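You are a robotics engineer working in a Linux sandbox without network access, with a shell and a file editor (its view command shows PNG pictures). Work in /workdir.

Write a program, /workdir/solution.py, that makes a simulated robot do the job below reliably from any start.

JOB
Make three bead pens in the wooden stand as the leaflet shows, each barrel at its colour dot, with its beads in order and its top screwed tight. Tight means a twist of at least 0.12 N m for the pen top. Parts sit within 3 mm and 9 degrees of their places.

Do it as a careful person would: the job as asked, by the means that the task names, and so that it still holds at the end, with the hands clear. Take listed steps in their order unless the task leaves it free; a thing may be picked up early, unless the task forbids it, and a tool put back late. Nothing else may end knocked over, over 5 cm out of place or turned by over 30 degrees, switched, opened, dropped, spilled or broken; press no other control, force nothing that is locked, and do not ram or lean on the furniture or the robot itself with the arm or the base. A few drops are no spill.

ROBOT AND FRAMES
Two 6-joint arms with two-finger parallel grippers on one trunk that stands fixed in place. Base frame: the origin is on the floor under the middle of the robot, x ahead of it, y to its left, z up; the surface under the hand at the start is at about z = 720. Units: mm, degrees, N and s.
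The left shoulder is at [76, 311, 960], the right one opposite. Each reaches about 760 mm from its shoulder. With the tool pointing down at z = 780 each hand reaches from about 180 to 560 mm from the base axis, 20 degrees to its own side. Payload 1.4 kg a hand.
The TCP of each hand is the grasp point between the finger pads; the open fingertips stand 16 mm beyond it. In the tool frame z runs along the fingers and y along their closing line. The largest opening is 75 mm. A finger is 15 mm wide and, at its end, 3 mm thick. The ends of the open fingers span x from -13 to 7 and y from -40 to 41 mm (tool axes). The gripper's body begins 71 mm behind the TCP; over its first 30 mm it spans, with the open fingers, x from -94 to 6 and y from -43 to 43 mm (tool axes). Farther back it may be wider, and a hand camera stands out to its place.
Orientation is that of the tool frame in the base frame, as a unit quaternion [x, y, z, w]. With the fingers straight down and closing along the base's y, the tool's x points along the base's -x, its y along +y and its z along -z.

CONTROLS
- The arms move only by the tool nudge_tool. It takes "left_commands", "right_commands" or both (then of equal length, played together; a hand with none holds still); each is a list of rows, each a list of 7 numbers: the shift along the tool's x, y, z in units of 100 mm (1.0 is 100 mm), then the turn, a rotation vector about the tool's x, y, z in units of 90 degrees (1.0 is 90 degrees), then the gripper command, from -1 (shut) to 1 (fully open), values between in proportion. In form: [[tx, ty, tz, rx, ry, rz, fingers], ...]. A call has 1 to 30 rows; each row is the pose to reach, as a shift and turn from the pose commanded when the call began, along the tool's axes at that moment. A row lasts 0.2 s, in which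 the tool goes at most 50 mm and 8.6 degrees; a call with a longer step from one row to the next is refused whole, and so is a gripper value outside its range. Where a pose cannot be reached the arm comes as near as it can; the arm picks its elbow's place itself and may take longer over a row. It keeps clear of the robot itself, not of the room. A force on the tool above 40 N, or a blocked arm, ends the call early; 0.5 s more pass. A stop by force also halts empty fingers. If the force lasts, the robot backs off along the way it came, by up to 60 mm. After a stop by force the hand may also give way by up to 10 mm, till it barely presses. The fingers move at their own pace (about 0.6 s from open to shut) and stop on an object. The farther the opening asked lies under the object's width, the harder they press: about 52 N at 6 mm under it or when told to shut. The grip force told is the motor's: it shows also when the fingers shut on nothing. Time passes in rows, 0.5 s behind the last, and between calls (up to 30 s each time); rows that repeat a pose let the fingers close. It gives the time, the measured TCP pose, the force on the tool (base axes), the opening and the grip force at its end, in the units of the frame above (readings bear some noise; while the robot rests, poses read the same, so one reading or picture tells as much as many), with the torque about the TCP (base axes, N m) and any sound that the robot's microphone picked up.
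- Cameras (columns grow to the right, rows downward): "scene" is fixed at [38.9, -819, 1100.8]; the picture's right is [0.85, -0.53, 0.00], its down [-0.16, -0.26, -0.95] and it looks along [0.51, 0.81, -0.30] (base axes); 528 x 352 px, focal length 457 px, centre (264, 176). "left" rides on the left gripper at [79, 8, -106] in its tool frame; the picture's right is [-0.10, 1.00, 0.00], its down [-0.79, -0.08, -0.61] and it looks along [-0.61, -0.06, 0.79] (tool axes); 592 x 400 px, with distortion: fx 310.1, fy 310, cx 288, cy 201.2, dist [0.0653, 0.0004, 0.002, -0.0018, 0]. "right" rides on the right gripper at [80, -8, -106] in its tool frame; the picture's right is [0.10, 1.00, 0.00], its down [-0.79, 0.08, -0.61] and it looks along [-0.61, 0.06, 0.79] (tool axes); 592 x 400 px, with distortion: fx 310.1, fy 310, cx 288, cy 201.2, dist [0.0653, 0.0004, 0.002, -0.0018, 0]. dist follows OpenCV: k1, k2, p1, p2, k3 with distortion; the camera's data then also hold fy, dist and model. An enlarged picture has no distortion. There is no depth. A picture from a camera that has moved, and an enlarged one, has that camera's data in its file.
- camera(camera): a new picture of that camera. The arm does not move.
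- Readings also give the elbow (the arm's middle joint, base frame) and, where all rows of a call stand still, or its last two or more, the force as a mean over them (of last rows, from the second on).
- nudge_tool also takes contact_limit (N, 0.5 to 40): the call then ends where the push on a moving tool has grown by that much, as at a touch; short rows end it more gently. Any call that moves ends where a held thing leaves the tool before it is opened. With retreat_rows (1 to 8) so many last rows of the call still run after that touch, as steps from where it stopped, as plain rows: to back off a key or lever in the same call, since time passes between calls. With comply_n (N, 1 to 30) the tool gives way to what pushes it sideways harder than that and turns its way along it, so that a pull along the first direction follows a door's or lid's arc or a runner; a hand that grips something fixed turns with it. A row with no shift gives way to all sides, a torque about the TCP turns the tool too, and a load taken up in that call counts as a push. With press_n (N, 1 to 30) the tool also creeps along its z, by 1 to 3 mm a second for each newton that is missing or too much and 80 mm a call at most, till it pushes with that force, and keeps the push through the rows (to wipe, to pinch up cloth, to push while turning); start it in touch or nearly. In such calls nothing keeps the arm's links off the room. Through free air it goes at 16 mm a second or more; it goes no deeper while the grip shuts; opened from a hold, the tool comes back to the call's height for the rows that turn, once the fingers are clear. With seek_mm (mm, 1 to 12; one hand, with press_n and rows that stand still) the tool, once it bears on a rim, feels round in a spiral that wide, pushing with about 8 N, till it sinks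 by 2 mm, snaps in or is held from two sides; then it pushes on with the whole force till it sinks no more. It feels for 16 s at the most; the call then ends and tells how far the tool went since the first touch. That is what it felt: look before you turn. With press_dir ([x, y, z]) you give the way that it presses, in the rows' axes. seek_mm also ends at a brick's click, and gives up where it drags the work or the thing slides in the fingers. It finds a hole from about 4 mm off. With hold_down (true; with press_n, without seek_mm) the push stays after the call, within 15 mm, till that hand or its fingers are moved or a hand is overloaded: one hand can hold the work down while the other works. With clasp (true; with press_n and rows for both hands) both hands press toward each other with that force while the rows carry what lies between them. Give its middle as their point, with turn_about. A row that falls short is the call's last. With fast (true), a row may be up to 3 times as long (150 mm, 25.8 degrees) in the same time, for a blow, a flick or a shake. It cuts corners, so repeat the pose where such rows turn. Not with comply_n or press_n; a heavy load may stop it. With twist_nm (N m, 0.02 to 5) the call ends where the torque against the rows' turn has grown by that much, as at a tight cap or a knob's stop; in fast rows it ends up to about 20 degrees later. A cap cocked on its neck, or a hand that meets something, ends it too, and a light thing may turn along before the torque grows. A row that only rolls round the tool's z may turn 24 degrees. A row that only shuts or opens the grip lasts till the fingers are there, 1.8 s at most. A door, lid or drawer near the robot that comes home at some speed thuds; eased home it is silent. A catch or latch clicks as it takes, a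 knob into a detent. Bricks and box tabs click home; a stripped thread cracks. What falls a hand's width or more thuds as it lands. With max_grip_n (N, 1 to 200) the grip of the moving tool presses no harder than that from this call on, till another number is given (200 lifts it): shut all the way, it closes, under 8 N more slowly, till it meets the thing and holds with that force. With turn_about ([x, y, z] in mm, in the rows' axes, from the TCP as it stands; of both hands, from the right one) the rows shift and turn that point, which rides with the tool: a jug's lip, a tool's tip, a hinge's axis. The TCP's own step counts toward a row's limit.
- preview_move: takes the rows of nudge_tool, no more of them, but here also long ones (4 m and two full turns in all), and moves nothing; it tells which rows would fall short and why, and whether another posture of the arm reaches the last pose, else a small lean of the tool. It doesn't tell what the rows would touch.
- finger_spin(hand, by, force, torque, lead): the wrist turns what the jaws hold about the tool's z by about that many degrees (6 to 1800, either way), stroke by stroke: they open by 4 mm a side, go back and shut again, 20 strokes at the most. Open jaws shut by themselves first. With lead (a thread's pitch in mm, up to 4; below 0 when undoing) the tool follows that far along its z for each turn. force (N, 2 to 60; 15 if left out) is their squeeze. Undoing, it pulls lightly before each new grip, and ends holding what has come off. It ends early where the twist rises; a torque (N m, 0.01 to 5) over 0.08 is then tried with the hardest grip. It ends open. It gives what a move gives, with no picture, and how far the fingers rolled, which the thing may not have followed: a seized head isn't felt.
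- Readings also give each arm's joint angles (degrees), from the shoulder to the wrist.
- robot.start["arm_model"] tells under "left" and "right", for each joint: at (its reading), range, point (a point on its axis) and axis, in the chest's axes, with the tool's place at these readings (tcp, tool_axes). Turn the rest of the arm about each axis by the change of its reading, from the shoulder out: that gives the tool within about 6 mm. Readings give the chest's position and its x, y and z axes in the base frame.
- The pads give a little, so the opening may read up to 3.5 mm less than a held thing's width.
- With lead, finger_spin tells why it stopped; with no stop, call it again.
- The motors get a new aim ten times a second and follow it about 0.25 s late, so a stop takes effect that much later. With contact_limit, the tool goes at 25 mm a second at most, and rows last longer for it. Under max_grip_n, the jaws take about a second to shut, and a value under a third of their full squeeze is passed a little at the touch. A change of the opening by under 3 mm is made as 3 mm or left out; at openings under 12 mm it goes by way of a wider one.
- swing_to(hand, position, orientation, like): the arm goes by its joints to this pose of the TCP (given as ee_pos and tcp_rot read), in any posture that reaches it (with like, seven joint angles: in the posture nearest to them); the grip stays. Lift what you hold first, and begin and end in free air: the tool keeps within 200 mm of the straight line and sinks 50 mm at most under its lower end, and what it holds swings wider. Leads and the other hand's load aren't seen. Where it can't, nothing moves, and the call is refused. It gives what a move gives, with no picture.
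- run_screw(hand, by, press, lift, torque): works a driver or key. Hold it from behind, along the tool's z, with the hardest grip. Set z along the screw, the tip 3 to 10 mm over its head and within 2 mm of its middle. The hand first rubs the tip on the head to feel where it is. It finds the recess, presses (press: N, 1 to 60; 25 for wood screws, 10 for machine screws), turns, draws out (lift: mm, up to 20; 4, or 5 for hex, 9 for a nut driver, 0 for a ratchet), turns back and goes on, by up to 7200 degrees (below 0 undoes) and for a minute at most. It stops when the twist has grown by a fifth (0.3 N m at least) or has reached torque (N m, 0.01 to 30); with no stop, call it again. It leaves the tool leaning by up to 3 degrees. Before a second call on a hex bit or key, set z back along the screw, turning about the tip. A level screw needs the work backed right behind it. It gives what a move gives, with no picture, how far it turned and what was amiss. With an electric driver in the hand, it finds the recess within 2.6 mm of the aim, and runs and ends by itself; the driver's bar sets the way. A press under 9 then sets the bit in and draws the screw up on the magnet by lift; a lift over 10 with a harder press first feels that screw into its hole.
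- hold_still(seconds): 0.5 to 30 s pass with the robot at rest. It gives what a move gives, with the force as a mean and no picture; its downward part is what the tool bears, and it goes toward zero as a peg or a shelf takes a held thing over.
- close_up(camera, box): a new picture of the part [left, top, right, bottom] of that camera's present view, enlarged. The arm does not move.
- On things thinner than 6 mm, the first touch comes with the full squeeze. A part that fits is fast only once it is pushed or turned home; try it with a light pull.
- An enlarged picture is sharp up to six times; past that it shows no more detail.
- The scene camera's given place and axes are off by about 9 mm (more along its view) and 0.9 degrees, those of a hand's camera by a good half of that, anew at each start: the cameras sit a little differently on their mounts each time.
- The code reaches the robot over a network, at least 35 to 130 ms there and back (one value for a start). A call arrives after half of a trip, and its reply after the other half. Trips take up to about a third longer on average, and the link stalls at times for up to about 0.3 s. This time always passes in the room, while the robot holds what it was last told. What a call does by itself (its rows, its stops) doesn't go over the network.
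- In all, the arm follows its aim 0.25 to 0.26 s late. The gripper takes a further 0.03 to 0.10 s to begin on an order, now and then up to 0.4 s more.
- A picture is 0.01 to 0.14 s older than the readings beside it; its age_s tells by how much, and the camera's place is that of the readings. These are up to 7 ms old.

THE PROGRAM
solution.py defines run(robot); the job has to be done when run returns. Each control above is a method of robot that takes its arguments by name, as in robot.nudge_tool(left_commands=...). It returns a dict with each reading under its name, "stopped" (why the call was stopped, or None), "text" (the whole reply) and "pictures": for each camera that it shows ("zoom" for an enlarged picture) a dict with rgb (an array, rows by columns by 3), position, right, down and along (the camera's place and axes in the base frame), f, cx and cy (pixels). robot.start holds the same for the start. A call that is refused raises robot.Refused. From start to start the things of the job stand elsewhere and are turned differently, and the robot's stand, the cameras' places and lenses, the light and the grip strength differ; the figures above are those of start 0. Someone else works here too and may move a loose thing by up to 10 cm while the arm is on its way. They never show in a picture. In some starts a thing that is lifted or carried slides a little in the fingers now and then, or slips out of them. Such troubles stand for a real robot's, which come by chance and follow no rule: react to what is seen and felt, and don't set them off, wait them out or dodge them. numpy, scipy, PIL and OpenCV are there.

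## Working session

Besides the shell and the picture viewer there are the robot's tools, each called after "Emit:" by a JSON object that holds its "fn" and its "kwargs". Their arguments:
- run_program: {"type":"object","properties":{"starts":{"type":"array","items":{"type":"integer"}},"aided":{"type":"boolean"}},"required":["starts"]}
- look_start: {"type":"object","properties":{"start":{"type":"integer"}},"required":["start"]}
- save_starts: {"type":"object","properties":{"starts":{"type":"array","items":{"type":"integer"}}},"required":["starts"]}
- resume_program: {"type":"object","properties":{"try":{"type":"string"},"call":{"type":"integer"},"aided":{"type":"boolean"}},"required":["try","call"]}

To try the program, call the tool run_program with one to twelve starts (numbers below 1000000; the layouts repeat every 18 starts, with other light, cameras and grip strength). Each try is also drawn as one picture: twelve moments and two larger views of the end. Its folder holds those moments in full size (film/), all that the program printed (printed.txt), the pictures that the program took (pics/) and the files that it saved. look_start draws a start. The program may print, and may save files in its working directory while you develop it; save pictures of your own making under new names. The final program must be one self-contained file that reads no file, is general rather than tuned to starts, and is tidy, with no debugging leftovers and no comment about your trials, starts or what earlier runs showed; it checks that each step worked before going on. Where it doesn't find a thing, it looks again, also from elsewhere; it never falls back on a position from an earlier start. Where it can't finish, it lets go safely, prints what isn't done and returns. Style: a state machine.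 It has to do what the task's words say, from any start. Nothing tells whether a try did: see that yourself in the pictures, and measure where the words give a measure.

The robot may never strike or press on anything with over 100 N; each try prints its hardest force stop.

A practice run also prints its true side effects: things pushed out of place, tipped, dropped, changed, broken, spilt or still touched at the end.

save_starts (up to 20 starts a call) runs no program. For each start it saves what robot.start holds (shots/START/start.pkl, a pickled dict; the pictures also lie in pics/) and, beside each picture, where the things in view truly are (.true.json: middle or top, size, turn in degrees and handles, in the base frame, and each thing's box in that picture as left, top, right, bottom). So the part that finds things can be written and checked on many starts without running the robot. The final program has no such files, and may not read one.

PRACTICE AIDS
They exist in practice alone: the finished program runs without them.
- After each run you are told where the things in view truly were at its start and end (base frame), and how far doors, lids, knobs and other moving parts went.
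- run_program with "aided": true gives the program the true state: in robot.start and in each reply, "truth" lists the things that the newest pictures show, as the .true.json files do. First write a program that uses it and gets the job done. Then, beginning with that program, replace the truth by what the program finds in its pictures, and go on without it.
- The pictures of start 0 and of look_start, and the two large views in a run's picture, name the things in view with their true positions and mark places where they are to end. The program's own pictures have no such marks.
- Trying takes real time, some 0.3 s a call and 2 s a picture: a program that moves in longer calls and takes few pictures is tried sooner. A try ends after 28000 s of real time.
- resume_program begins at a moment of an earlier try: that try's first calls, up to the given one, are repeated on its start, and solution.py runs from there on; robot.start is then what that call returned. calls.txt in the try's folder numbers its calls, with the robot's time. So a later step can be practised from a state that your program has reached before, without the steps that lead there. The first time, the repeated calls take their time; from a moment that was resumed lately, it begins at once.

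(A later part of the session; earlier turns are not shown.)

Emit:
{"fn": "run_program", "kwargs": {"starts": [168,169,170,171,172,173,174,175,176,177,178,179]}}

```text
start 168: the program ran to its end; ended at 2219 s after 1455 calls; force stops 0; side effects: none; picture: runs/049_start168/film.png
truly, at the start (base frame, mm): pen barrel middle [495.0, -270.0, 796.0], turned -90.0 degrees; round bead middle [383.0, 286.0, 733.0], turned 46.0 degrees; faceted bead middle [267.0, -226.0, 733.0], turned -25.0 degrees; flat bead middle [323.0, 376.0, 730.0], turned -17.0 degrees; round bead middle [473.0, 266.0, 733.0], turned 143.0 degrees; pen barrel middle [495.0, -170.0, 796.0], turned -90.0 degrees; round bead middle [271.0, -93.0, 733.0], turned -89.0 degrees; flat bead middle [298.0, 197.0, 730.0], turned 26.0 degrees; round bead middle [439.0, 423.0, 733.0], turned 9.0 degrees; faceted bead middle [365.0, 198.0, 733.0], turned 22.0 degrees; pen barrel middle [495.0, -220.0, 796.0], turned -90.0 degrees; faceted bead middle [293.0, 312.0, 733.0], turned -6.0 degrees; round bead middle [418.0, 331.0, 733.0], turned -4.0 degrees; round bead middle [238.0, -286.0, 727.0], turned -64.0 degrees; flat bead middle [366.0, 369.0, 730.0], turned -76.0 degrees; pen top middle [325.0, 120.0, 733.0], turned 163.0 degrees
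truly, at the end (base frame, mm): pen barrel middle [412.0, 121.0, 802.0], turned -63.0 degrees; round bead middle [411.0, 121.0, 823.0], turned 12.0 degrees; faceted bead middle [411.0, 121.0, 837.0], turned 0.0 degrees; flat bead middle [410.0, 50.0, 834.0], turned -77.0 degrees; round bead middle [410.0, 122.0, 859.0], turned 126.0 degrees; pen barrel middle [412.0, 50.0, 802.0], turned -55.0 degrees; round bead middle [411.0, 50.0, 823.0], turned -70.0 degrees; flat bead middle [410.0, 122.0, 848.0], turned 13.0 degrees; round bead middle [410.0, 50.0, 845.0], turned -45.0 degrees; faceted bead middle [410.0, 50.0, 859.0], turned -11.0 degrees; pen barrel middle [414.0, -18.0, 802.0], turned -58.0 degrees; faceted bead middle [414.0, -17.0, 823.0], turned -41.0 degrees; round bead middle [414.0, -17.0, 837.0], turned -86.0 degrees; round bead middle [414.0, -16.0, 851.0], turned -54.0 degrees; flat bead middle [414.0, -16.0, 862.0], turned -23.0 degrees; pen top middle [409.0, 50.0, 872.0], turned 82.0 degrees
Trouble at 615 s: the gold part is not where it was
Done: the pink pen; its top took 0.22 N m after 1614 degrees.
Done: the teal pen; its top took 0.23 N m after 1543 degrees.
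Done: the purple pen; its top took 0.30 N m after 1616 degrees.

start 169: the program ran to its end; ended at 2288 s after 1386 calls; force stops 0; side effects: none; picture: runs/049_start169/film.png
truly, at the start (base frame, mm): pen barrel middle [495.0, -320.0, 796.0], turned -90.0 degrees; round bead middle [365.0, 245.0, 733.0], turned -90.0 degrees; faceted bead middle [260.0, -293.0, 733.0], turned 19.0 degrees; flat bead middle [328.0, 272.0, 730.0], turned -65.0 degrees; round bead middle [454.0, 184.0, 733.0], turned -109.0 degrees; pen barrel middle [495.0, -220.0, 796.0], turned -90.0 degrees; round bead middle [245.0, -203.0, 727.0], turned -180.0 degrees; flat bead middle [318.0, 162.0, 730.0], turned -91.0 degrees; round bead middle [393.0, 299.0, 733.0], turned 89.0 degrees; faceted bead middle [365.0, 190.0, 733.0], turned -90.0 degrees; pen barrel middle [495.0, -270.0, 796.0], turned -90.0 degrees; faceted bead middle [323.0, 206.0, 733.0], turned 144.0 degrees; round bead middle [472.0, 242.0, 733.0], turned -148.0 degrees; flat bead middle [351.0, 364.0, 730.0], turned 82.0 degrees; pen top middle [267.0, 91.0, 733.0], turned 60.0 degrees; pen top middle [258.0, 23.0, 733.0], turned -48.0 degrees
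truly, at the end (base frame, mm): pen barrel middle [415.0, 73.0, 802.0], turned -63.0 degrees; round bead middle [420.0, -1.0, 845.0], turned -112.0 degrees; faceted bead middle [414.0, 75.0, 837.0], turned 47.0 degrees; flat bead middle [414.0, 75.0, 848.0], turned -103.0 degrees; round bead middle [414.0, 75.0, 859.0], turned -133.0 degrees; pen barrel middle [418.0, 0.0, 802.0], turned -33.0 degrees; round bead middle [419.0, -1.0, 823.0], turned -107.0 degrees; flat bead middle [419.0, -1.0, 834.0], turned -115.0 degrees; round bead middle [414.0, 74.0, 823.0], turned 40.0 degrees; faceted bead middle [421.0, -1.0, 859.0], turned -142.0 degrees; pen barrel middle [415.0, -70.0, 802.0], turned -67.0 degrees; faceted bead middle [415.0, -71.0, 823.0], turned 127.0 degrees; round bead middle [414.0, -71.0, 837.0], turned 164.0 degrees; round bead middle [414.0, -71.0, 851.0], turned 145.0 degrees; flat bead middle [414.0, -71.0, 862.0], turned 12.0 degrees; pen top middle [421.0, -2.0, 872.0], turned -50.0 degrees
Trouble at 408 s: the fingers did not close on the blue part
Trouble at 766 s: the yellow part did not come between the fingers
Done: the pink pen; its top took 0.17 N m after 1616 degrees.
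Done: the teal pen; its top took 0.23 N m after 1604 degrees.
Done: the purple pen; its top took 0.22 N m after 1602 degrees.

start 170: the program ran to its end; ended at 2370 s after 1576 calls; force stops 0; side effects: none; picture: runs/049_start170/film.png
truly, at the start (base frame, mm): pen barrel middle [495.0, -220.0, 796.0], turned -90.0 degrees; round bead middle [347.0, 334.0, 733.0], turned 28.0 degrees; faceted bead middle [308.0, -121.0, 733.0], turned 8.0 degrees; flat bead middle [322.0, 379.0, 730.0], turned -71.0 degrees; round bead middle [412.0, 230.0, 733.0], turned -56.0 degrees; pen barrel middle [495.0, -120.0, 796.0], turned -90.0 degrees; round bead middle [268.0, -42.0, 733.0], turned 8.0 degrees; flat bead middle [320.0, 258.0, 730.0], turned 152.0 degrees; round bead middle [419.0, 460.0, 733.0], turned 91.0 degrees; faceted bead middle [364.0, 257.0, 733.0], turned -17.0 degrees; pen barrel middle [495.0, -170.0, 796.0], turned -90.0 degrees; faceted bead middle [305.0, 345.0, 733.0], turned -90.0 degrees; round bead middle [453.0, 323.0, 733.0], turned 158.0 degrees; round bead middle [285.0, -210.0, 733.0], turned -30.0 degrees; flat bead middle [388.0, 372.0, 730.0], turned 76.0 degrees; pen top middle [296.0, 191.0, 733.0], turned 48.0 degrees
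truly, at the end (base frame, mm): pen barrel middle [415.0, 172.0, 802.0], turned -67.0 degrees; round bead middle [419.0, 98.0, 845.0], turned -42.0 degrees; faceted bead middle [414.0, 174.0, 837.0], turned 60.0 degrees; flat bead middle [414.0, 174.0, 848.0], turned -144.0 degrees; round bead middle [414.0, 174.0, 859.0], turned -11.0 degrees; pen barrel middle [418.0, 99.0, 802.0], turned -80.0 degrees; round bead middle [418.0, 99.0, 823.0], turned 25.0 degrees; flat bead middle [419.0, 98.0, 834.0], turned 113.0 degrees; round bead middle [414.0, 173.0, 823.0], turned 33.0 degrees; faceted bead middle [419.0, 98.0, 859.0], turned -73.0 degrees; pen barrel middle [416.0, 31.0, 802.0], turned -57.0 degrees; faceted bead middle [416.0, 30.0, 823.0], turned -137.0 degrees; round bead middle [415.0, 31.0, 837.0], turned 111.0 degrees; round bead middle [415.0, 31.0, 851.0], turned -25.0 degrees; flat bead middle [415.0, 31.0, 862.0], turned 117.0 degrees; pen top middle [420.0, 97.0, 872.0], turned -44.0 degrees
Trouble at 556 s: the left arm did not get through
Trouble at 1248 s: the top part does not go on the purple pen
Trouble at 1305 s: the top part does not go on the purple pen
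Done: the pink pen; its top took 0.20 N m after 1627 degrees.
Done: the teal pen; its top took 0.19 N m after 1567 degrees.
Done: the purple pen; its top took 0.23 N m after 1711 degrees.

start 171: the program ran to its end; ended at 2384 s after 1785 calls; force stops 0; side effects: none; picture: runs/049_start171/film.png
truly, at the start (base frame, mm): pen barrel middle [595.0, -220.0, 796.0], turned -90.0 degrees; round bead middle [481.0, 344.0, 733.0], turned 167.0 degrees; faceted bead middle [426.0, -168.0, 733.0], turned 86.0 degrees; flat bead middle [411.0, 491.0, 730.0], turned -27.0 degrees; round bead middle [498.0, 242.0, 733.0], turned 30.0 degrees; pen barrel middle [595.0, -120.0, 796.0], turned -90.0 degrees; round bead middle [356.0, -65.0, 733.0], turned -65.0 degrees; flat bead middle [395.0, 304.0, 730.0], turned 134.0 degrees; round bead middle [498.0, 387.0, 733.0], turned -31.0 degrees; faceted bead middle [454.0, 302.0, 733.0], turned 103.0 degrees; pen barrel middle [595.0, -170.0, 796.0], turned -90.0 degrees; faceted bead middle [436.0, 351.0, 733.0], turned -176.0 degrees; round bead middle [564.0, 362.0, 733.0], turned -157.0 degrees; round bead middle [438.0, -265.0, 733.0], turned 70.0 degrees; flat bead middle [480.0, 424.0, 730.0], turned -81.0 degrees; pen top middle [346.0, 147.0, 726.0], turned -80.0 degrees
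truly, at the end (base frame, mm): pen barrel middle [514.0, 170.0, 802.0], turned -79.0 degrees; round bead middle [512.0, 100.0, 845.0], turned 145.0 degrees; faceted bead middle [512.0, 170.0, 837.0], turned 119.0 degrees; flat bead middle [512.0, 100.0, 834.0], turned -97.0 degrees; round bead middle [511.0, 170.0, 859.0], turned 0.0 degrees; pen barrel middle [514.0, 100.0, 802.0], turned -84.0 degrees; round bead middle [513.0, 100.0, 823.0], turned -52.0 degrees; flat bead middle [511.0, 170.0, 848.0], turned 142.0 degrees; round bead middle [512.0, 170.0, 823.0], turned -68.0 degrees; faceted bead middle [511.0, 99.0, 859.0], turned 136.0 degrees; pen barrel middle [515.0, 30.0, 802.0], turned -67.0 degrees; faceted bead middle [515.0, 30.0, 823.0], turned 98.0 degrees; round bead middle [514.0, 29.0, 837.0], turned 137.0 degrees; round bead middle [514.0, 29.0, 851.0], turned 47.0 degrees; flat bead middle [513.0, 29.0, 862.0], turned 38.0 degrees; pen top middle [513.0, 29.0, 872.0], turned -113.0 degrees
Done: the pink pen; its top took 0.24 N m after 1588 degrees.
Done: the teal pen; its top took 0.18 N m after 1548 degrees.
Done: the purple pen; its top took 0.16 N m after 1708 degrees.

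start 172: the program ran to its end; ended at 2936 s after 2078 calls; force stops 0; side effects: none; picture: runs/049_start172/film.png
truly, at the start (base frame, mm): pen barrel middle [595.0, -220.0, 796.0], turned -90.0 degrees; round bead middle [465.0, 345.0, 733.0], turned -90.0 degrees; faceted bead middle [368.0, -154.0, 733.0], turned 180.0 degrees; flat bead middle [425.0, 400.0, 730.0], turned -179.0 degrees; round bead middle [552.0, 258.0, 733.0], turned -172.0 degrees; pen barrel middle [595.0, -120.0, 796.0], turned -90.0 degrees; round bead middle [371.0, -118.0, 733.0], turned 126.0 degrees; flat bead middle [405.0, 290.0, 730.0], turned -90.0 degrees; round bead middle [574.0, 425.0, 733.0], turned -170.0 degrees; faceted bead middle [465.0, 290.0, 733.0], turned -90.0 degrees; pen barrel middle [595.0, -170.0, 796.0], turned -90.0 degrees; faceted bead middle [415.0, 352.0, 733.0], turned -96.0 degrees; round bead middle [580.0, 306.0, 733.0], turned -137.0 degrees; round bead middle [447.0, -266.0, 733.0], turned 25.0 degrees; flat bead middle [500.0, 455.0, 730.0], turned 146.0 degrees; pen top middle [393.0, 193.0, 733.0], turned 28.0 degrees
truly, at the end (base frame, mm): pen barrel middle [513.0, 171.0, 802.0], turned -68.0 degrees; round bead middle [512.0, 171.0, 823.0], turned -125.0 degrees; faceted bead middle [511.0, 171.0, 837.0], turned -109.0 degrees; flat bead middle [514.0, 101.0, 834.0], turned 121.0 degrees; round bead middle [511.0, 171.0, 859.0], turned 163.0 degrees; pen barrel middle [514.0, 101.0, 802.0], turned -89.0 degrees; round bead middle [514.0, 101.0, 823.0], turned 141.0 degrees; flat bead middle [511.0, 171.0, 848.0], turned -109.0 degrees; round bead middle [514.0, 101.0, 845.0], turned 127.0 degrees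; faceted bead middle [514.0, 101.0, 859.0], turned 10.0 degrees; pen barrel middle [516.0, 32.0, 802.0], turned -79.0 degrees; faceted bead middle [517.0, 32.0, 823.0], turned -143.0 degrees; round bead middle [517.0, 33.0, 837.0], turned 178.0 degrees; round bead middle [517.0, 33.0, 851.0], turned 68.0 degrees; flat bead middle [517.0, 34.0, 862.0], turned 128.0 degrees; pen top middle [514.0, 101.0, 872.0], turned -59.0 degrees
Trouble at 947 s: the green part does not come over the rod of the purple pen
Trouble at 1026 s: the green part does not come over the rod of the purple pen
Trouble at 1578 s: the top part did not come between the fingers
Trouble at 1726 s: the top part does not go on the purple pen
Done: the pink pen; its top took 0.18 N m after 1660 degrees.
Done: the teal pen; its top took 0.20 N m after 1595 degrees.
Done: the purple pen; its top took 0.17 N m after 1596 degrees.

start 173: the program ran to its end; ended at 2814 s after 1708 calls; force stops 0; side effects: none; picture: runs/049_start173/film.png
truly, at the start (base frame, mm): pen barrel middle [445.0, -270.0, 796.0], turned -90.0 degrees; round bead middle [315.0, 295.0, 733.0], turned -90.0 degrees; faceted bead middle [197.0, -189.0, 728.0], turned 0.0 degrees; flat bead middle [266.0, 373.0, 730.0], turned -164.0 degrees; round bead middle [403.0, 202.0, 733.0], turned -23.0 degrees; pen barrel middle [445.0, -170.0, 796.0], turned -90.0 degrees; round bead middle [237.0, -127.0, 733.0], turned 160.0 degrees; flat bead middle [277.0, 187.0, 730.0], turned -111.0 degrees; round bead middle [420.0, 403.0, 733.0], turned -167.0 degrees; faceted bead middle [320.0, 216.0, 733.0], turned 96.0 degrees; pen barrel middle [445.0, -220.0, 796.0], turned -90.0 degrees; faceted bead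 middle [255.0, 295.0, 733.0], turned -90.0 degrees; round bead middle [408.0, 286.0, 733.0], turned -91.0 degrees; flat bead middle [315.0, 427.0, 730.0], turned 165.0 degrees; pen top middle [289.0, 127.0, 733.0], turned -52.0 degrees; pen top middle [227.0, 108.0, 733.0], turned -103.0 degrees
truly, at the end (base frame, mm): pen barrel middle [364.0, 122.0, 802.0], turned -79.0 degrees; round bead middle [361.0, 49.0, 845.0], turned 176.0 degrees; round bead middle [363.0, 124.0, 859.0], turned -72.0 degrees; pen barrel middle [363.0, 49.0, 802.0], turned -79.0 degrees; flat bead middle [362.0, 49.0, 834.0], turned -139.0 degrees; round bead middle [364.0, 123.0, 823.0], turned 135.0 degrees; faceted bead middle [360.0, 48.0, 859.0], turned 12.0 degrees; pen barrel middle [363.0, -21.0, 802.0], turned -59.0 degrees; faceted bead middle [363.0, -21.0, 823.0], turned -123.0 degrees; round bead middle [362.0, -21.0, 837.0], turned -159.0 degrees; round bead middle [362.0, -21.0, 851.0], turned -69.0 degrees; flat bead middle [362.0, -21.0, 862.0], turned 30.0 degrees; pen top middle [361.0, -20.0, 872.0], turned -47.0 degrees; pen top middle [359.0, 48.0, 872.0], turned -21.0 degrees; yellow t-shirt middle [390.0, 640.0, 752.0], its own corners (two of the hem, then the upper outer ends) [[394.0, 561.0, 721.0], [391.0, 633.0, 721.0], [494.0, 679.0, 721.0], [315.0, 579.0, 721.0]], the middle of its top edge [415.0, 734.0, 722.0], 21% lying open; pen stand middle [365.0, 50.0, 746.0], turned -90.0 degrees
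Trouble at 664 s: the pink part did not come between the fingers
Trouble at 695 s: the pink part did not come between the fingers
Done: the pink pen; its top took 0.28 N m after 1617 degrees.
Done: the teal pen; its top took 0.24 N m after 1738 degrees.
Done: the purple pen; its top took 0.18 N m after 2056 degrees.

start 174: the program ran to its end; ended at 3101 s after 2321 calls; force stops 0; side effects: none; picture: runs/049_start174/film.png
truly, at the start (base frame, mm): pen barrel middle [595.0, -320.0, 796.0], turned -90.0 degrees; round bead middle [452.0, 261.0, 733.0], turned 149.0 degrees; faceted bead middle [431.0, -299.0, 733.0], turned 21.0 degrees; flat bead middle [435.0, 377.0, 730.0], turned 160.0 degrees; round bead middle [562.0, 184.0, 733.0], turned -52.0 degrees; pen barrel middle [595.0, -220.0, 796.0], turned -90.0 degrees; round bead middle [396.0, -168.0, 733.0], turned 98.0 degrees; flat bead middle [410.0, 158.0, 730.0], turned -22.0 degrees; faceted bead middle [490.0, 179.0, 733.0], turned -163.0 degrees; pen barrel middle [595.0, -270.0, 796.0], turned -90.0 degrees; faceted bead middle [418.0, 280.0, 733.0], turned 12.0 degrees; round bead middle [510.0, 274.0, 733.0], turned 30.0 degrees; round bead middle [356.0, -392.0, 733.0], turned -9.0 degrees; flat bead middle [465.0, 300.0, 730.0], turned -90.0 degrees; pen top middle [342.0, 124.0, 727.0], turned -63.0 degrees; pen top middle [356.0, 12.0, 733.0], turned -23.0 degrees
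truly, at the end (base frame, mm): pen barrel middle [514.0, 69.0, 802.0], turned -78.0 degrees; round bead middle [514.0, 68.0, 823.0], turned 114.0 degrees; flat bead middle [512.0, 68.0, 848.0], turned 100.0 degrees; round bead middle [511.0, 68.0, 859.0], turned -25.0 degrees; pen barrel middle [514.0, 1.0, 802.0], turned -36.0 degrees; flat bead middle [512.0, 1.0, 834.0], turned -49.0 degrees; faceted bead middle [512.0, 1.0, 859.0], turned 60.0 degrees; pen barrel middle [514.0, -70.0, 802.0], turned -67.0 degrees; faceted bead middle [514.0, -70.0, 823.0], turned -85.0 degrees; round bead middle [513.0, -70.0, 837.0], turned -30.0 degrees; round bead middle [513.0, -70.0, 851.0], turned 15.0 degrees; flat bead middle [512.0, -70.0, 862.0], turned 107.0 degrees; pen top middle [512.0, -70.0, 872.0], turned -144.0 degrees; pen top middle [511.0, 68.0, 872.0], turned -118.0 degrees; pen top middle [511.0, 1.0, 872.0], turned 148.0 degrees; yellow t-shirt middle [540.0, 590.0, 752.0], its own corners (two of the hem, then the upper outer ends) [[544.0, 511.0, 721.0], [541.0, 583.0, 721.0], [643.0, 629.0, 721.0], [464.0, 529.0, 721.0]], the middle of its top edge [565.0, 684.0, 722.0], 21% lying open
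Trouble at 1040 s: the black part does not go on the purple pen
Trouble at 1080 s: the black part does not go on the purple pen
Trouble at 1412 s: the top part does not go on the teal pen
Trouble at 2768 s: the top of the purple pen does not get tight
Trouble at 2952 s: the top of the purple pen does not get tight
Done: the pink pen; its top took 0.18 N m after 1563 degrees.
Done: the teal pen; its top took 0.17 N m after 1651 degrees.
Done: the purple pen; its top took 0.14 N m after 2924 degrees.

start 175: the program ran to its end; ended at 2672 s after 1645 calls; force stops 0; side effects: none; picture: runs/049_start175/film.png
truly, at the start (base frame, mm): pen barrel middle [445.0, -220.0, 796.0], turned -90.0 degrees; round bead middle [315.0, 345.0, 733.0], turned -90.0 degrees; faceted bead middle [293.0, -167.0, 733.0], turned -134.0 degrees; flat bead middle [262.0, 497.0, 730.0], turned -53.0 degrees; round bead middle [402.0, 292.0, 733.0], turned -3.0 degrees; pen barrel middle [445.0, -120.0, 796.0], turned -90.0 degrees; round bead middle [237.0, -54.0, 733.0], turned 17.0 degrees; flat bead middle [264.0, 280.0, 730.0], turned 17.0 degrees; round bead middle [406.0, 483.0, 733.0], turned -78.0 degrees; faceted bead middle [315.0, 290.0, 733.0], turned -90.0 degrees; pen barrel middle [445.0, -170.0, 796.0], turned -90.0 degrees; faceted bead middle [267.0, 326.0, 733.0], turned -66.0 degrees; round bead middle [375.0, 345.0, 733.0], turned -90.0 degrees; flat bead middle [344.0, 449.0, 730.0], turned -99.0 degrees; pen top middle [198.0, 186.0, 727.0], turned -89.0 degrees; pen top middle [292.0, 149.0, 733.0], turned -115.0 degrees
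truly, at the end (base frame, mm): pen barrel middle [362.0, 172.0, 802.0], turned -79.0 degrees; round bead middle [360.0, 100.0, 845.0], turned -148.0 degrees; flat bead middle [360.0, 100.0, 834.0], turned -112.0 degrees; round bead middle [359.0, 173.0, 859.0], turned -32.0 degrees; pen barrel middle [362.0, 100.0, 802.0], turned -61.0 degrees; flat bead middle [360.0, 173.0, 848.0], turned -16.0 degrees; round bead middle [361.0, 172.0, 823.0], turned -141.0 degrees; faceted bead middle [359.0, 100.0, 859.0], turned -135.0 degrees; faceted bead middle [364.0, 34.0, 823.0], turned -92.0 degrees; round bead middle [364.0, 35.0, 837.0], turned -146.0 degrees; round bead middle [364.0, 36.0, 851.0], turned 158.0 degrees; flat bead middle [364.0, 36.0, 862.0], turned -154.0 degrees; pen top middle [364.0, 36.0, 872.0], turned -168.0 degrees; pen top middle [359.0, 100.0, 872.0], turned -73.0 degrees; pen top middle [358.0, 173.0, 872.0], turned -171.0 degrees; yellow t-shirt middle [390.0, 690.0, 752.0], its own corners (two of the hem, then the upper outer ends) [[394.0, 611.0, 721.0], [391.0, 683.0, 721.0], [494.0, 729.0, 721.0], [315.0, 629.0, 721.0]], the middle of its top edge [415.0, 784.0, 722.0], 21% lying open
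Done: the pink pen; its top took 0.16 N m after 1834 degrees.
Done: the teal pen; its top took 0.17 N m after 2409 degrees.
Done: the purple pen; its top took 0.22 N m after 1753 degrees.

start 176: the program ran to its end; ended at 2491 s after 1582 calls; force stops 0; side effects: none; picture: runs/049_start176/film.png
truly, at the start (base frame, mm): pen barrel middle [545.0, -370.0, 796.0], turned -90.0 degrees; round bead middle [405.0, 177.0, 733.0], turned 90.0 degrees; faceted bead middle [308.0, -233.0, 733.0], turned -11.0 degrees; flat bead middle [352.0, 269.0, 730.0], turned -120.0 degrees; round bead middle [523.0, 113.0, 733.0], turned -72.0 degrees; pen barrel middle [545.0, -270.0, 796.0], turned -90.0 degrees; round bead middle [343.0, -210.0, 733.0], turned 40.0 degrees; flat bead middle [342.0, 110.0, 730.0], turned 9.0 degrees; round bead middle [451.0, 298.0, 733.0], turned -157.0 degrees; faceted bead middle [419.0, 88.0, 733.0], turned -118.0 degrees; pen barrel middle [545.0, -320.0, 796.0], turned -90.0 degrees; faceted bead middle [355.0, 195.0, 733.0], turned -90.0 degrees; round bead middle [518.0, 165.0, 733.0], turned -161.0 degrees; round bead middle [291.0, -369.0, 727.0], turned 38.0 degrees; flat bead middle [383.0, 308.0, 730.0], turned -162.0 degrees; pen top middle [318.0, 46.0, 733.0], turned 77.0 degrees
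truly, at the end (base frame, mm): pen barrel middle [465.0, 23.0, 802.0], turned -78.0 degrees; round bead middle [465.0, -46.0, 845.0], turned 63.0 degrees; faceted bead middle [465.0, 25.0, 837.0], turned -22.0 degrees; flat bead middle [465.0, 25.0, 848.0], turned -139.0 degrees; round bead middle [465.0, 25.0, 859.0], turned -131.0 degrees; pen barrel middle [465.0, -48.0, 802.0], turned -44.0 degrees; round bead middle [465.0, -46.0, 823.0], turned 57.0 degrees; flat bead middle [465.0, -46.0, 834.0], turned -11.0 degrees; round bead middle [465.0, 24.0, 823.0], turned 161.0 degrees; faceted bead middle [465.0, -45.0, 859.0], turned -111.0 degrees; pen barrel middle [464.0, -119.0, 802.0], turned -53.0 degrees; faceted bead middle [464.0, -118.0, 823.0], turned -107.0 degrees; round bead middle [463.0, -119.0, 837.0], turned 161.0 degrees; round bead middle [463.0, -119.0, 851.0], turned 56.0 degrees; flat bead middle [462.0, -119.0, 862.0], turned 177.0 degrees; pen top middle [465.0, 26.0, 872.0], turned -91.0 degrees
Trouble at 350 s: the blue part is not where it was
Trouble at 867 s: the green part did not come between the fingers
Trouble at 1277 s: the top part did not come between the fingers
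Trouble at 1319 s: the fingers did not close on the top part
Done: the pink pen; its top took 0.23 N m after 1615 degrees.
Done: the teal pen; its top took 0.28 N m after 1564 degrees.
Done: the purple pen; its top took 0.25 N m after 1599 degrees.

start 177: the program ran to its end; ended at 3357 s after 2635 calls; force stops 0; side effects: none; picture: runs/049_start177/film.png
truly, at the start (base frame, mm): pen barrel middle [645.0, -270.0, 796.0], turned -90.0 degrees; round bead middle [492.0, 311.0, 733.0], turned -36.0 degrees; faceted bead middle [452.0, -251.0, 733.0], turned -105.0 degrees; flat bead middle [456.0, 385.0, 730.0], turned -131.0 degrees; round bead middle [619.0, 206.0, 733.0], turned 37.0 degrees; pen barrel middle [645.0, -170.0, 796.0], turned -90.0 degrees; round bead middle [416.0, -194.0, 733.0], turned -42.0 degrees; flat bead middle [455.0, 240.0, 730.0], turned -90.0 degrees; round bead middle [623.0, 339.0, 733.0], turned 72.0 degrees; faceted bead middle [491.0, 266.0, 733.0], turned -67.0 degrees; pen barrel middle [645.0, -220.0, 796.0], turned -90.0 degrees; faceted bead middle [455.0, 295.0, 733.0], turned -90.0 degrees; round bead middle [565.0, 324.0, 733.0], turned 37.0 degrees; round bead middle [464.0, -361.0, 733.0], turned 149.0 degrees; flat bead middle [521.0, 369.0, 730.0], turned -139.0 degrees; pen top middle [421.0, 86.0, 733.0], turned 73.0 degrees
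truly, at the end (base frame, mm): pen barrel middle [565.0, 122.0, 802.0], turned -77.0 degrees; round bead middle [567.0, 45.0, 845.0], turned -92.0 degrees; faceted bead middle [564.0, 123.0, 837.0], turned -56.0 degrees; flat bead middle [564.0, 124.0, 848.0], turned -164.0 degrees; round bead middle [564.0, 124.0, 859.0], turned 9.0 degrees; pen barrel middle [567.0, 47.0, 802.0], turned -31.0 degrees; round bead middle [568.0, 46.0, 823.0], turned -20.0 degrees; flat bead middle [568.0, 46.0, 834.0], turned -113.0 degrees; round bead middle [565.0, 123.0, 823.0], turned 40.0 degrees; faceted bead middle [568.0, 45.0, 859.0], turned -102.0 degrees; pen barrel middle [565.0, -19.0, 802.0], turned -77.0 degrees; faceted bead middle [564.0, -18.0, 823.0], turned -144.0 degrees; round bead middle [564.0, -18.0, 837.0], turned -25.0 degrees; round bead middle [563.0, -17.0, 851.0], turned -175.0 degrees; flat bead middle [563.0, -17.0, 862.0], turned -34.0 degrees; pen top middle [568.0, 44.0, 872.0], turned -3.0 degrees
Trouble at 243 s: the pink barrel does not go into its socket
Trouble at 782 s: the gold part does not go on the teal pen
Trouble at 1203 s: the teal part does not go on the teal pen
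Trouble at 1434 s: the top part did not come between the fingers
Trouble at 1616 s: the top part did not come between the fingers
Done: the pink pen; its top took 0.14 N m after 1616 degrees.
Done: the teal pen; its top took 0.13 N m after 1668 degrees.
Done: the purple pen; its top took 0.17 N m after 1588 degrees.

start 178: the program ran to its end; ended at 5116 s after 3734 calls; force stops 0; side effects: none; picture: runs/049_start178/film.png
truly, at the start (base frame, mm): pen barrel middle [595.0, -420.0, 796.0], turned -90.0 degrees; round bead middle [465.0, 145.0, 733.0], turned -90.0 degrees; faceted bead middle [370.0, -363.0, 733.0], turned -42.0 degrees; flat bead middle [407.0, 255.0, 730.0], turned -121.0 degrees; round bead middle [485.0, 41.0, 733.0], turned -119.0 degrees; pen barrel middle [595.0, -320.0, 796.0], turned -90.0 degrees; round bead middle [445.0, -324.0, 733.0], turned -160.0 degrees; flat bead middle [392.0, 34.0, 730.0], turned -157.0 degrees; faceted bead middle [465.0, 90.0, 733.0], turned -90.0 degrees; pen barrel middle [595.0, -370.0, 796.0], turned -90.0 degrees; faceted bead middle [424.0, 157.0, 733.0], turned -62.0 degrees; round bead middle [509.0, 110.0, 733.0], turned 155.0 degrees; round bead middle [444.0, -497.0, 733.0], turned -155.0 degrees; flat bead middle [465.0, 200.0, 730.0], turned -90.0 degrees; pen top middle [345.0, -73.0, 726.0], turned 106.0 degrees; pen top middle [383.0, -121.0, 733.0], turned -133.0 degrees
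truly, at the end (base frame, mm): pen barrel middle [520.0, -40.0, 802.0], turned -168.0 degrees; round bead middle [520.0, -41.0, 823.0], turned 177.0 degrees; flat bead middle [520.0, -42.0, 848.0], turned 88.0 degrees; round bead middle [520.0, -43.0, 859.0], turned 10.0 degrees; pen barrel middle [519.0, -108.0, 802.0], turned -34.0 degrees; flat bead middle [517.0, -109.0, 834.0], turned -160.0 degrees; faceted bead middle [516.0, -109.0, 859.0], turned 28.0 degrees; pen barrel middle [520.0, -176.0, 802.0], turned -85.0 degrees; faceted bead middle [519.0, -176.0, 823.0], turned -55.0 degrees; round bead middle [519.0, -175.0, 837.0], turned 133.0 degrees; round bead middle [518.0, -174.0, 851.0], turned -79.0 degrees; flat bead middle [506.0, -195.0, 770.0], turned -102.0 degrees; pen top middle [518.0, -173.0, 872.0], turned 157.0 degrees; pen top middle [519.0, -44.0, 872.0], turned 10.0 degrees; pen top middle [515.0, -109.0, 872.0], turned -130.0 degrees; yellow t-shirt middle [540.0, 490.0, 752.0], its own corners (two of the hem, then the upper outer ends) [[544.0, 411.0, 721.0], [541.0, 483.0, 721.0], [644.0, 529.0, 721.0], [465.0, 429.0, 721.0]], the middle of its top edge [565.0, 584.0, 722.0], 21% lying open
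Trouble at 375 s: the blue part is not where it was
Trouble at 740 s: the gold part does not go on the teal pen
Trouble at 784 s: the gold part does not go on the teal pen
Trouble at 901 s: the gold part does not go on the teal pen
Trouble at 1120 s: the fingers did not close on the gold part
Trouble at 1205 s: the gold part does not go on the pink pen
Trouble at 1492 s: the red part does not go on the pink pen
Trouble at 1548 s: the red part does not go on the pink pen
Trouble at 1697 s: the rod of the teal pen is not to be seen
Trouble at 1772 s: the teal part does not go on the teal pen
Trouble at 1839 s: the teal part does not go on the teal pen
Trouble at 1990 s: the fingers did not close on the black part
Trouble at 2073 s: the fingers did not close on the black part
Trouble at 2144 s: the fingers did not close on the black part
Trouble at 2604 s: the right arm did not get through
Trouble at 2669 s: the fingers do not hold the pink barrel
Trouble at 3006 s: the fingers do not hold the pink barrel
Trouble at 3341 s: the right hand has no room to turn
Trouble at 3441 s: the right hand has no room to turn
Trouble at 4558 s: the top of the purple pen does not get tight
Trouble at 4797 s: the top of the purple pen does not get tight
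Trouble at 4941 s: the fingers did not stay on the top of the purple pen
Done: the pink pen; its top took 0.17 N m after 1689 degrees.
Done: the teal pen; its top took 0.24 N m after 1556 degrees.
Done: the purple pen; its top took 0.19 N m after 2945 degrees.

start 179: the program ran to its end; ended at 2317 s after 1552 calls; force stops 0; side effects: none; picture: runs/049_start179/film.png
truly, at the start (base frame, mm): pen barrel middle [545.0, -270.0, 796.0], turned -90.0 degrees; round bead middle [432.0, 318.0, 733.0], turned -4.0 degrees; faceted bead middle [397.0, -234.0, 733.0], turned -26.0 degrees; flat bead middle [350.0, 399.0, 730.0], turned 3.0 degrees; round bead middle [515.0, 217.0, 733.0], turned 36.0 degrees; pen barrel middle [545.0, -170.0, 796.0], turned -90.0 degrees; round bead middle [311.0, -174.0, 733.0], turned -72.0 degrees; flat bead middle [389.0, 197.0, 730.0], turned -59.0 degrees; round bead middle [467.0, 383.0, 733.0], turned 92.0 degrees; faceted bead middle [434.0, 225.0, 733.0], turned -81.0 degrees; pen barrel middle [545.0, -220.0, 796.0], turned -90.0 degrees; faceted bead middle [355.0, 295.0, 733.0], turned -90.0 degrees; round bead middle [518.0, 280.0, 733.0], turned 5.0 degrees; round bead middle [309.0, -266.0, 733.0], turned 143.0 degrees; flat bead middle [415.0, 350.0, 730.0], turned -90.0 degrees; pen top middle [294.0, 81.0, 727.0], turned 100.0 degrees
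truly, at the end (base frame, mm): pen barrel middle [465.0, 121.0, 802.0], turned -68.0 degrees; round bead middle [461.0, 52.0, 845.0], turned -56.0 degrees; faceted bead middle [465.0, 122.0, 837.0], turned -5.0 degrees; flat bead middle [461.0, 52.0, 834.0], turned -69.0 degrees; round bead middle [465.0, 122.0, 859.0], turned 42.0 degrees; pen barrel middle [463.0, 51.0, 802.0], turned -79.0 degrees; round bead middle [462.0, 52.0, 823.0], turned -45.0 degrees; flat bead middle [465.0, 121.0, 848.0], turned -77.0 degrees; round bead middle [465.0, 121.0, 823.0], turned 44.0 degrees; faceted bead middle [461.0, 52.0, 859.0], turned -145.0 degrees; pen barrel middle [466.0, -19.0, 802.0], turned -68.0 degrees; faceted bead middle [466.0, -19.0, 823.0], turned -147.0 degrees; round bead middle [467.0, -19.0, 837.0], turned -50.0 degrees; round bead middle [467.0, -19.0, 851.0], turned 151.0 degrees; flat bead middle [467.0, -19.0, 862.0], turned 18.0 degrees; pen top middle [459.0, 53.0, 872.0], turned -38.0 degrees
Trouble at 929 s: the red part did not come between the fingers
Done: the pink pen; its top took 0.24 N m after 1606 degrees.
Done: the teal pen; its top took 0.19 N m after 1647 degrees.
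Done: the purple pen; its top took 0.24 N m after 1708 degrees.
```

```bash
cd /workdir; cmp solution.py dev/final_B.py && echo same_as_final_B; for d in runs/049_*; do cmp -s $d/solution.py solution.py || echo differs $d; done; cat dev/fin.py; python3 dev/fin.py 049; python3 -c "
from PIL import Image; print(Image.open('/tmp/m.png').size)"
```

```text
same_as_final_B
import sys,glob,os,numpy as np,cv2
from PIL import Image
def pics(run):
    calls=[l.split() for l in open(run+'/calls.txt')]
    F=sorted(glob.glob(run+'/pics/*_zoom.png'),key=lambda f:int(os.path.basename(f).split('_')[0]))
    cu=[c for c in calls if c[3]=='close_up']; assert len(cu)==len(F),(len(cu),len(F))
    return calls,[(int(c[0]),float(c[1]),f) for c,f in zip(cu,F)]
if __name__=='__main__':
    rows=[]
    for run in sorted(glob.glob('/workdir/runs/%s_*'%sys.argv[1])):
        calls,P=pics(run)
        after=[b for a,b in zip(P,P[1:]) if b[0]-a[0]>45][-3:]
        ims=[]
        for n,t,f in after:
            im=Image.open(f).convert('RGB').rotate(180); w,h=im.size; im=np.array(im.crop((w//2-110,0,w//2+110,h)).resize((143,260)))
            cv2.putText(im,'%s %d'%(run[-3:],n),(2,12),0,0.42,(255,0,0),1); ims.append(im)
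        while len(ims)<3: ims.append(np.zeros((260,143,3),np.uint8))
        rows.append(np.hstack(ims+[np.zeros((260,8,3),np.uint8)]))
    while len(rows)%4: rows.append(rows[0]*0)
    Image.fromarray(np.vstack([np.hstack(rows[k:k+4]) for k in range(0,len(rows),4)])).save('/tmp/m.png')
(1748, 780)
```

View /tmp/m.png

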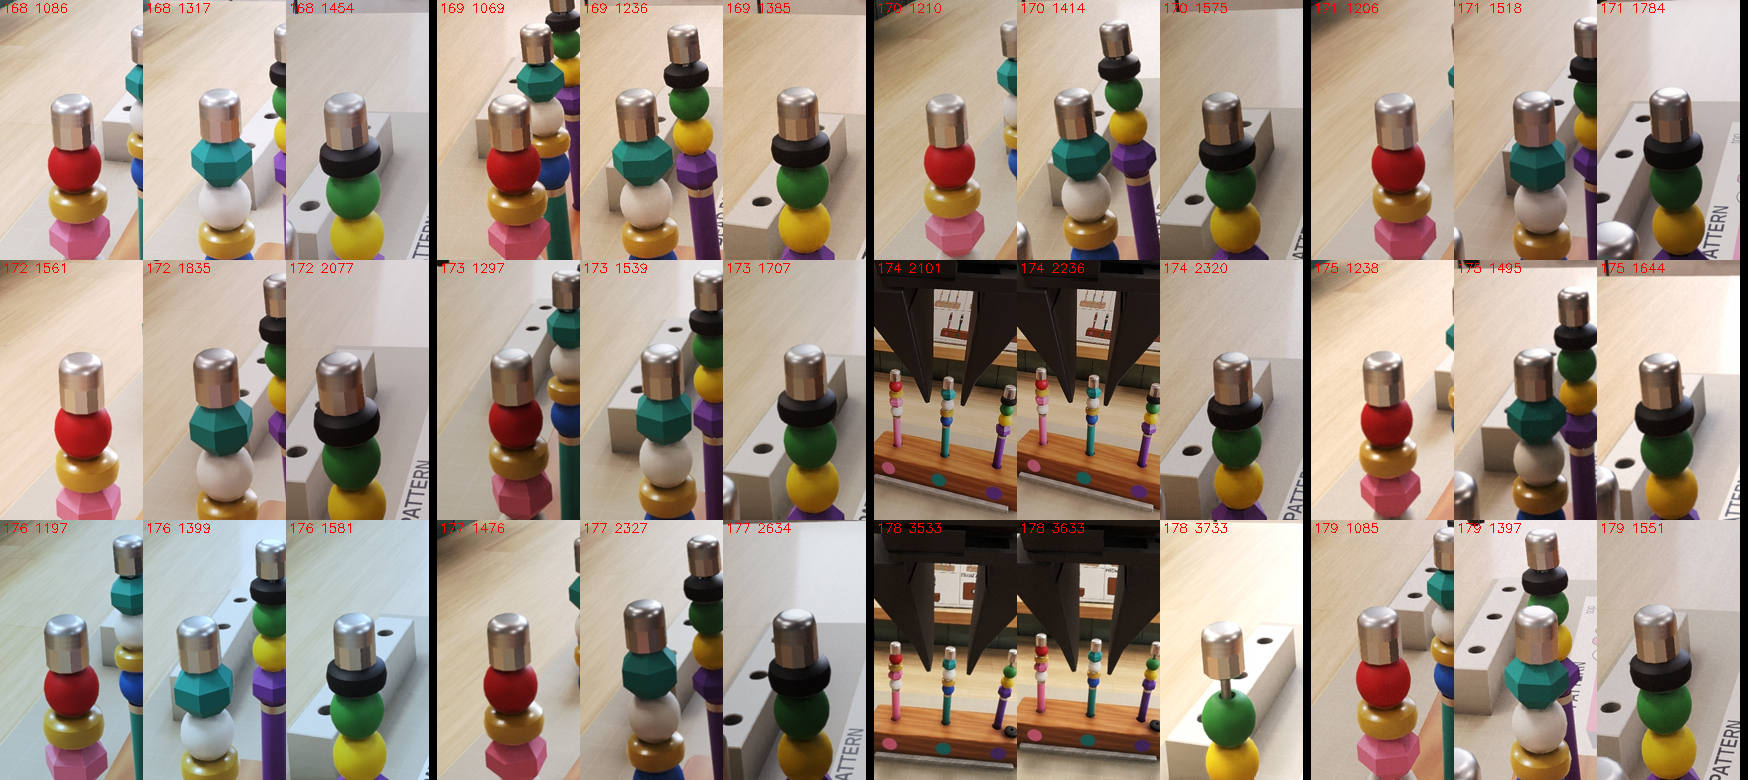

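View /workdir/runs/049_start178/film.png

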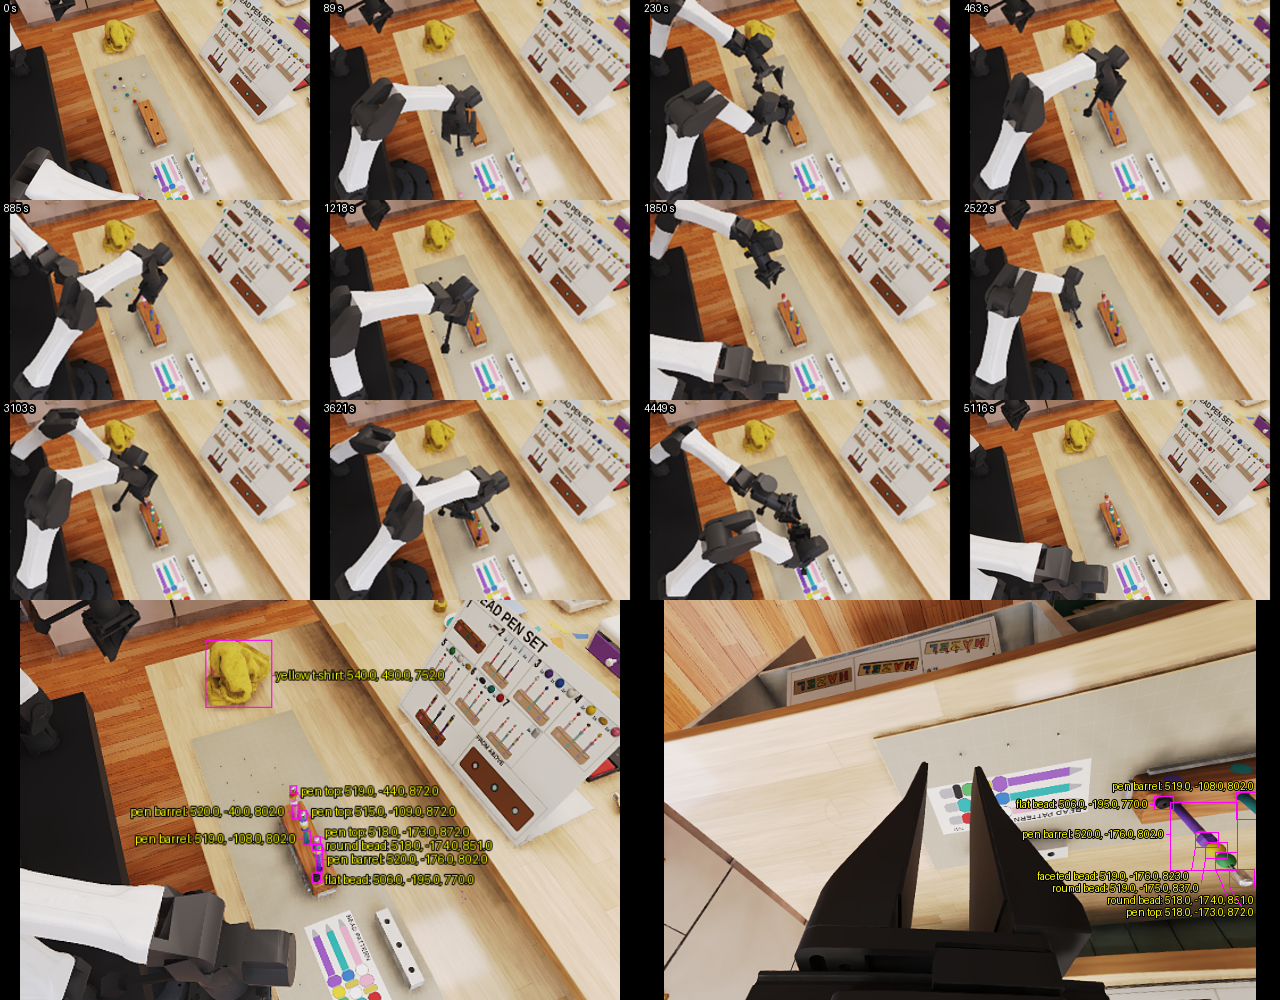

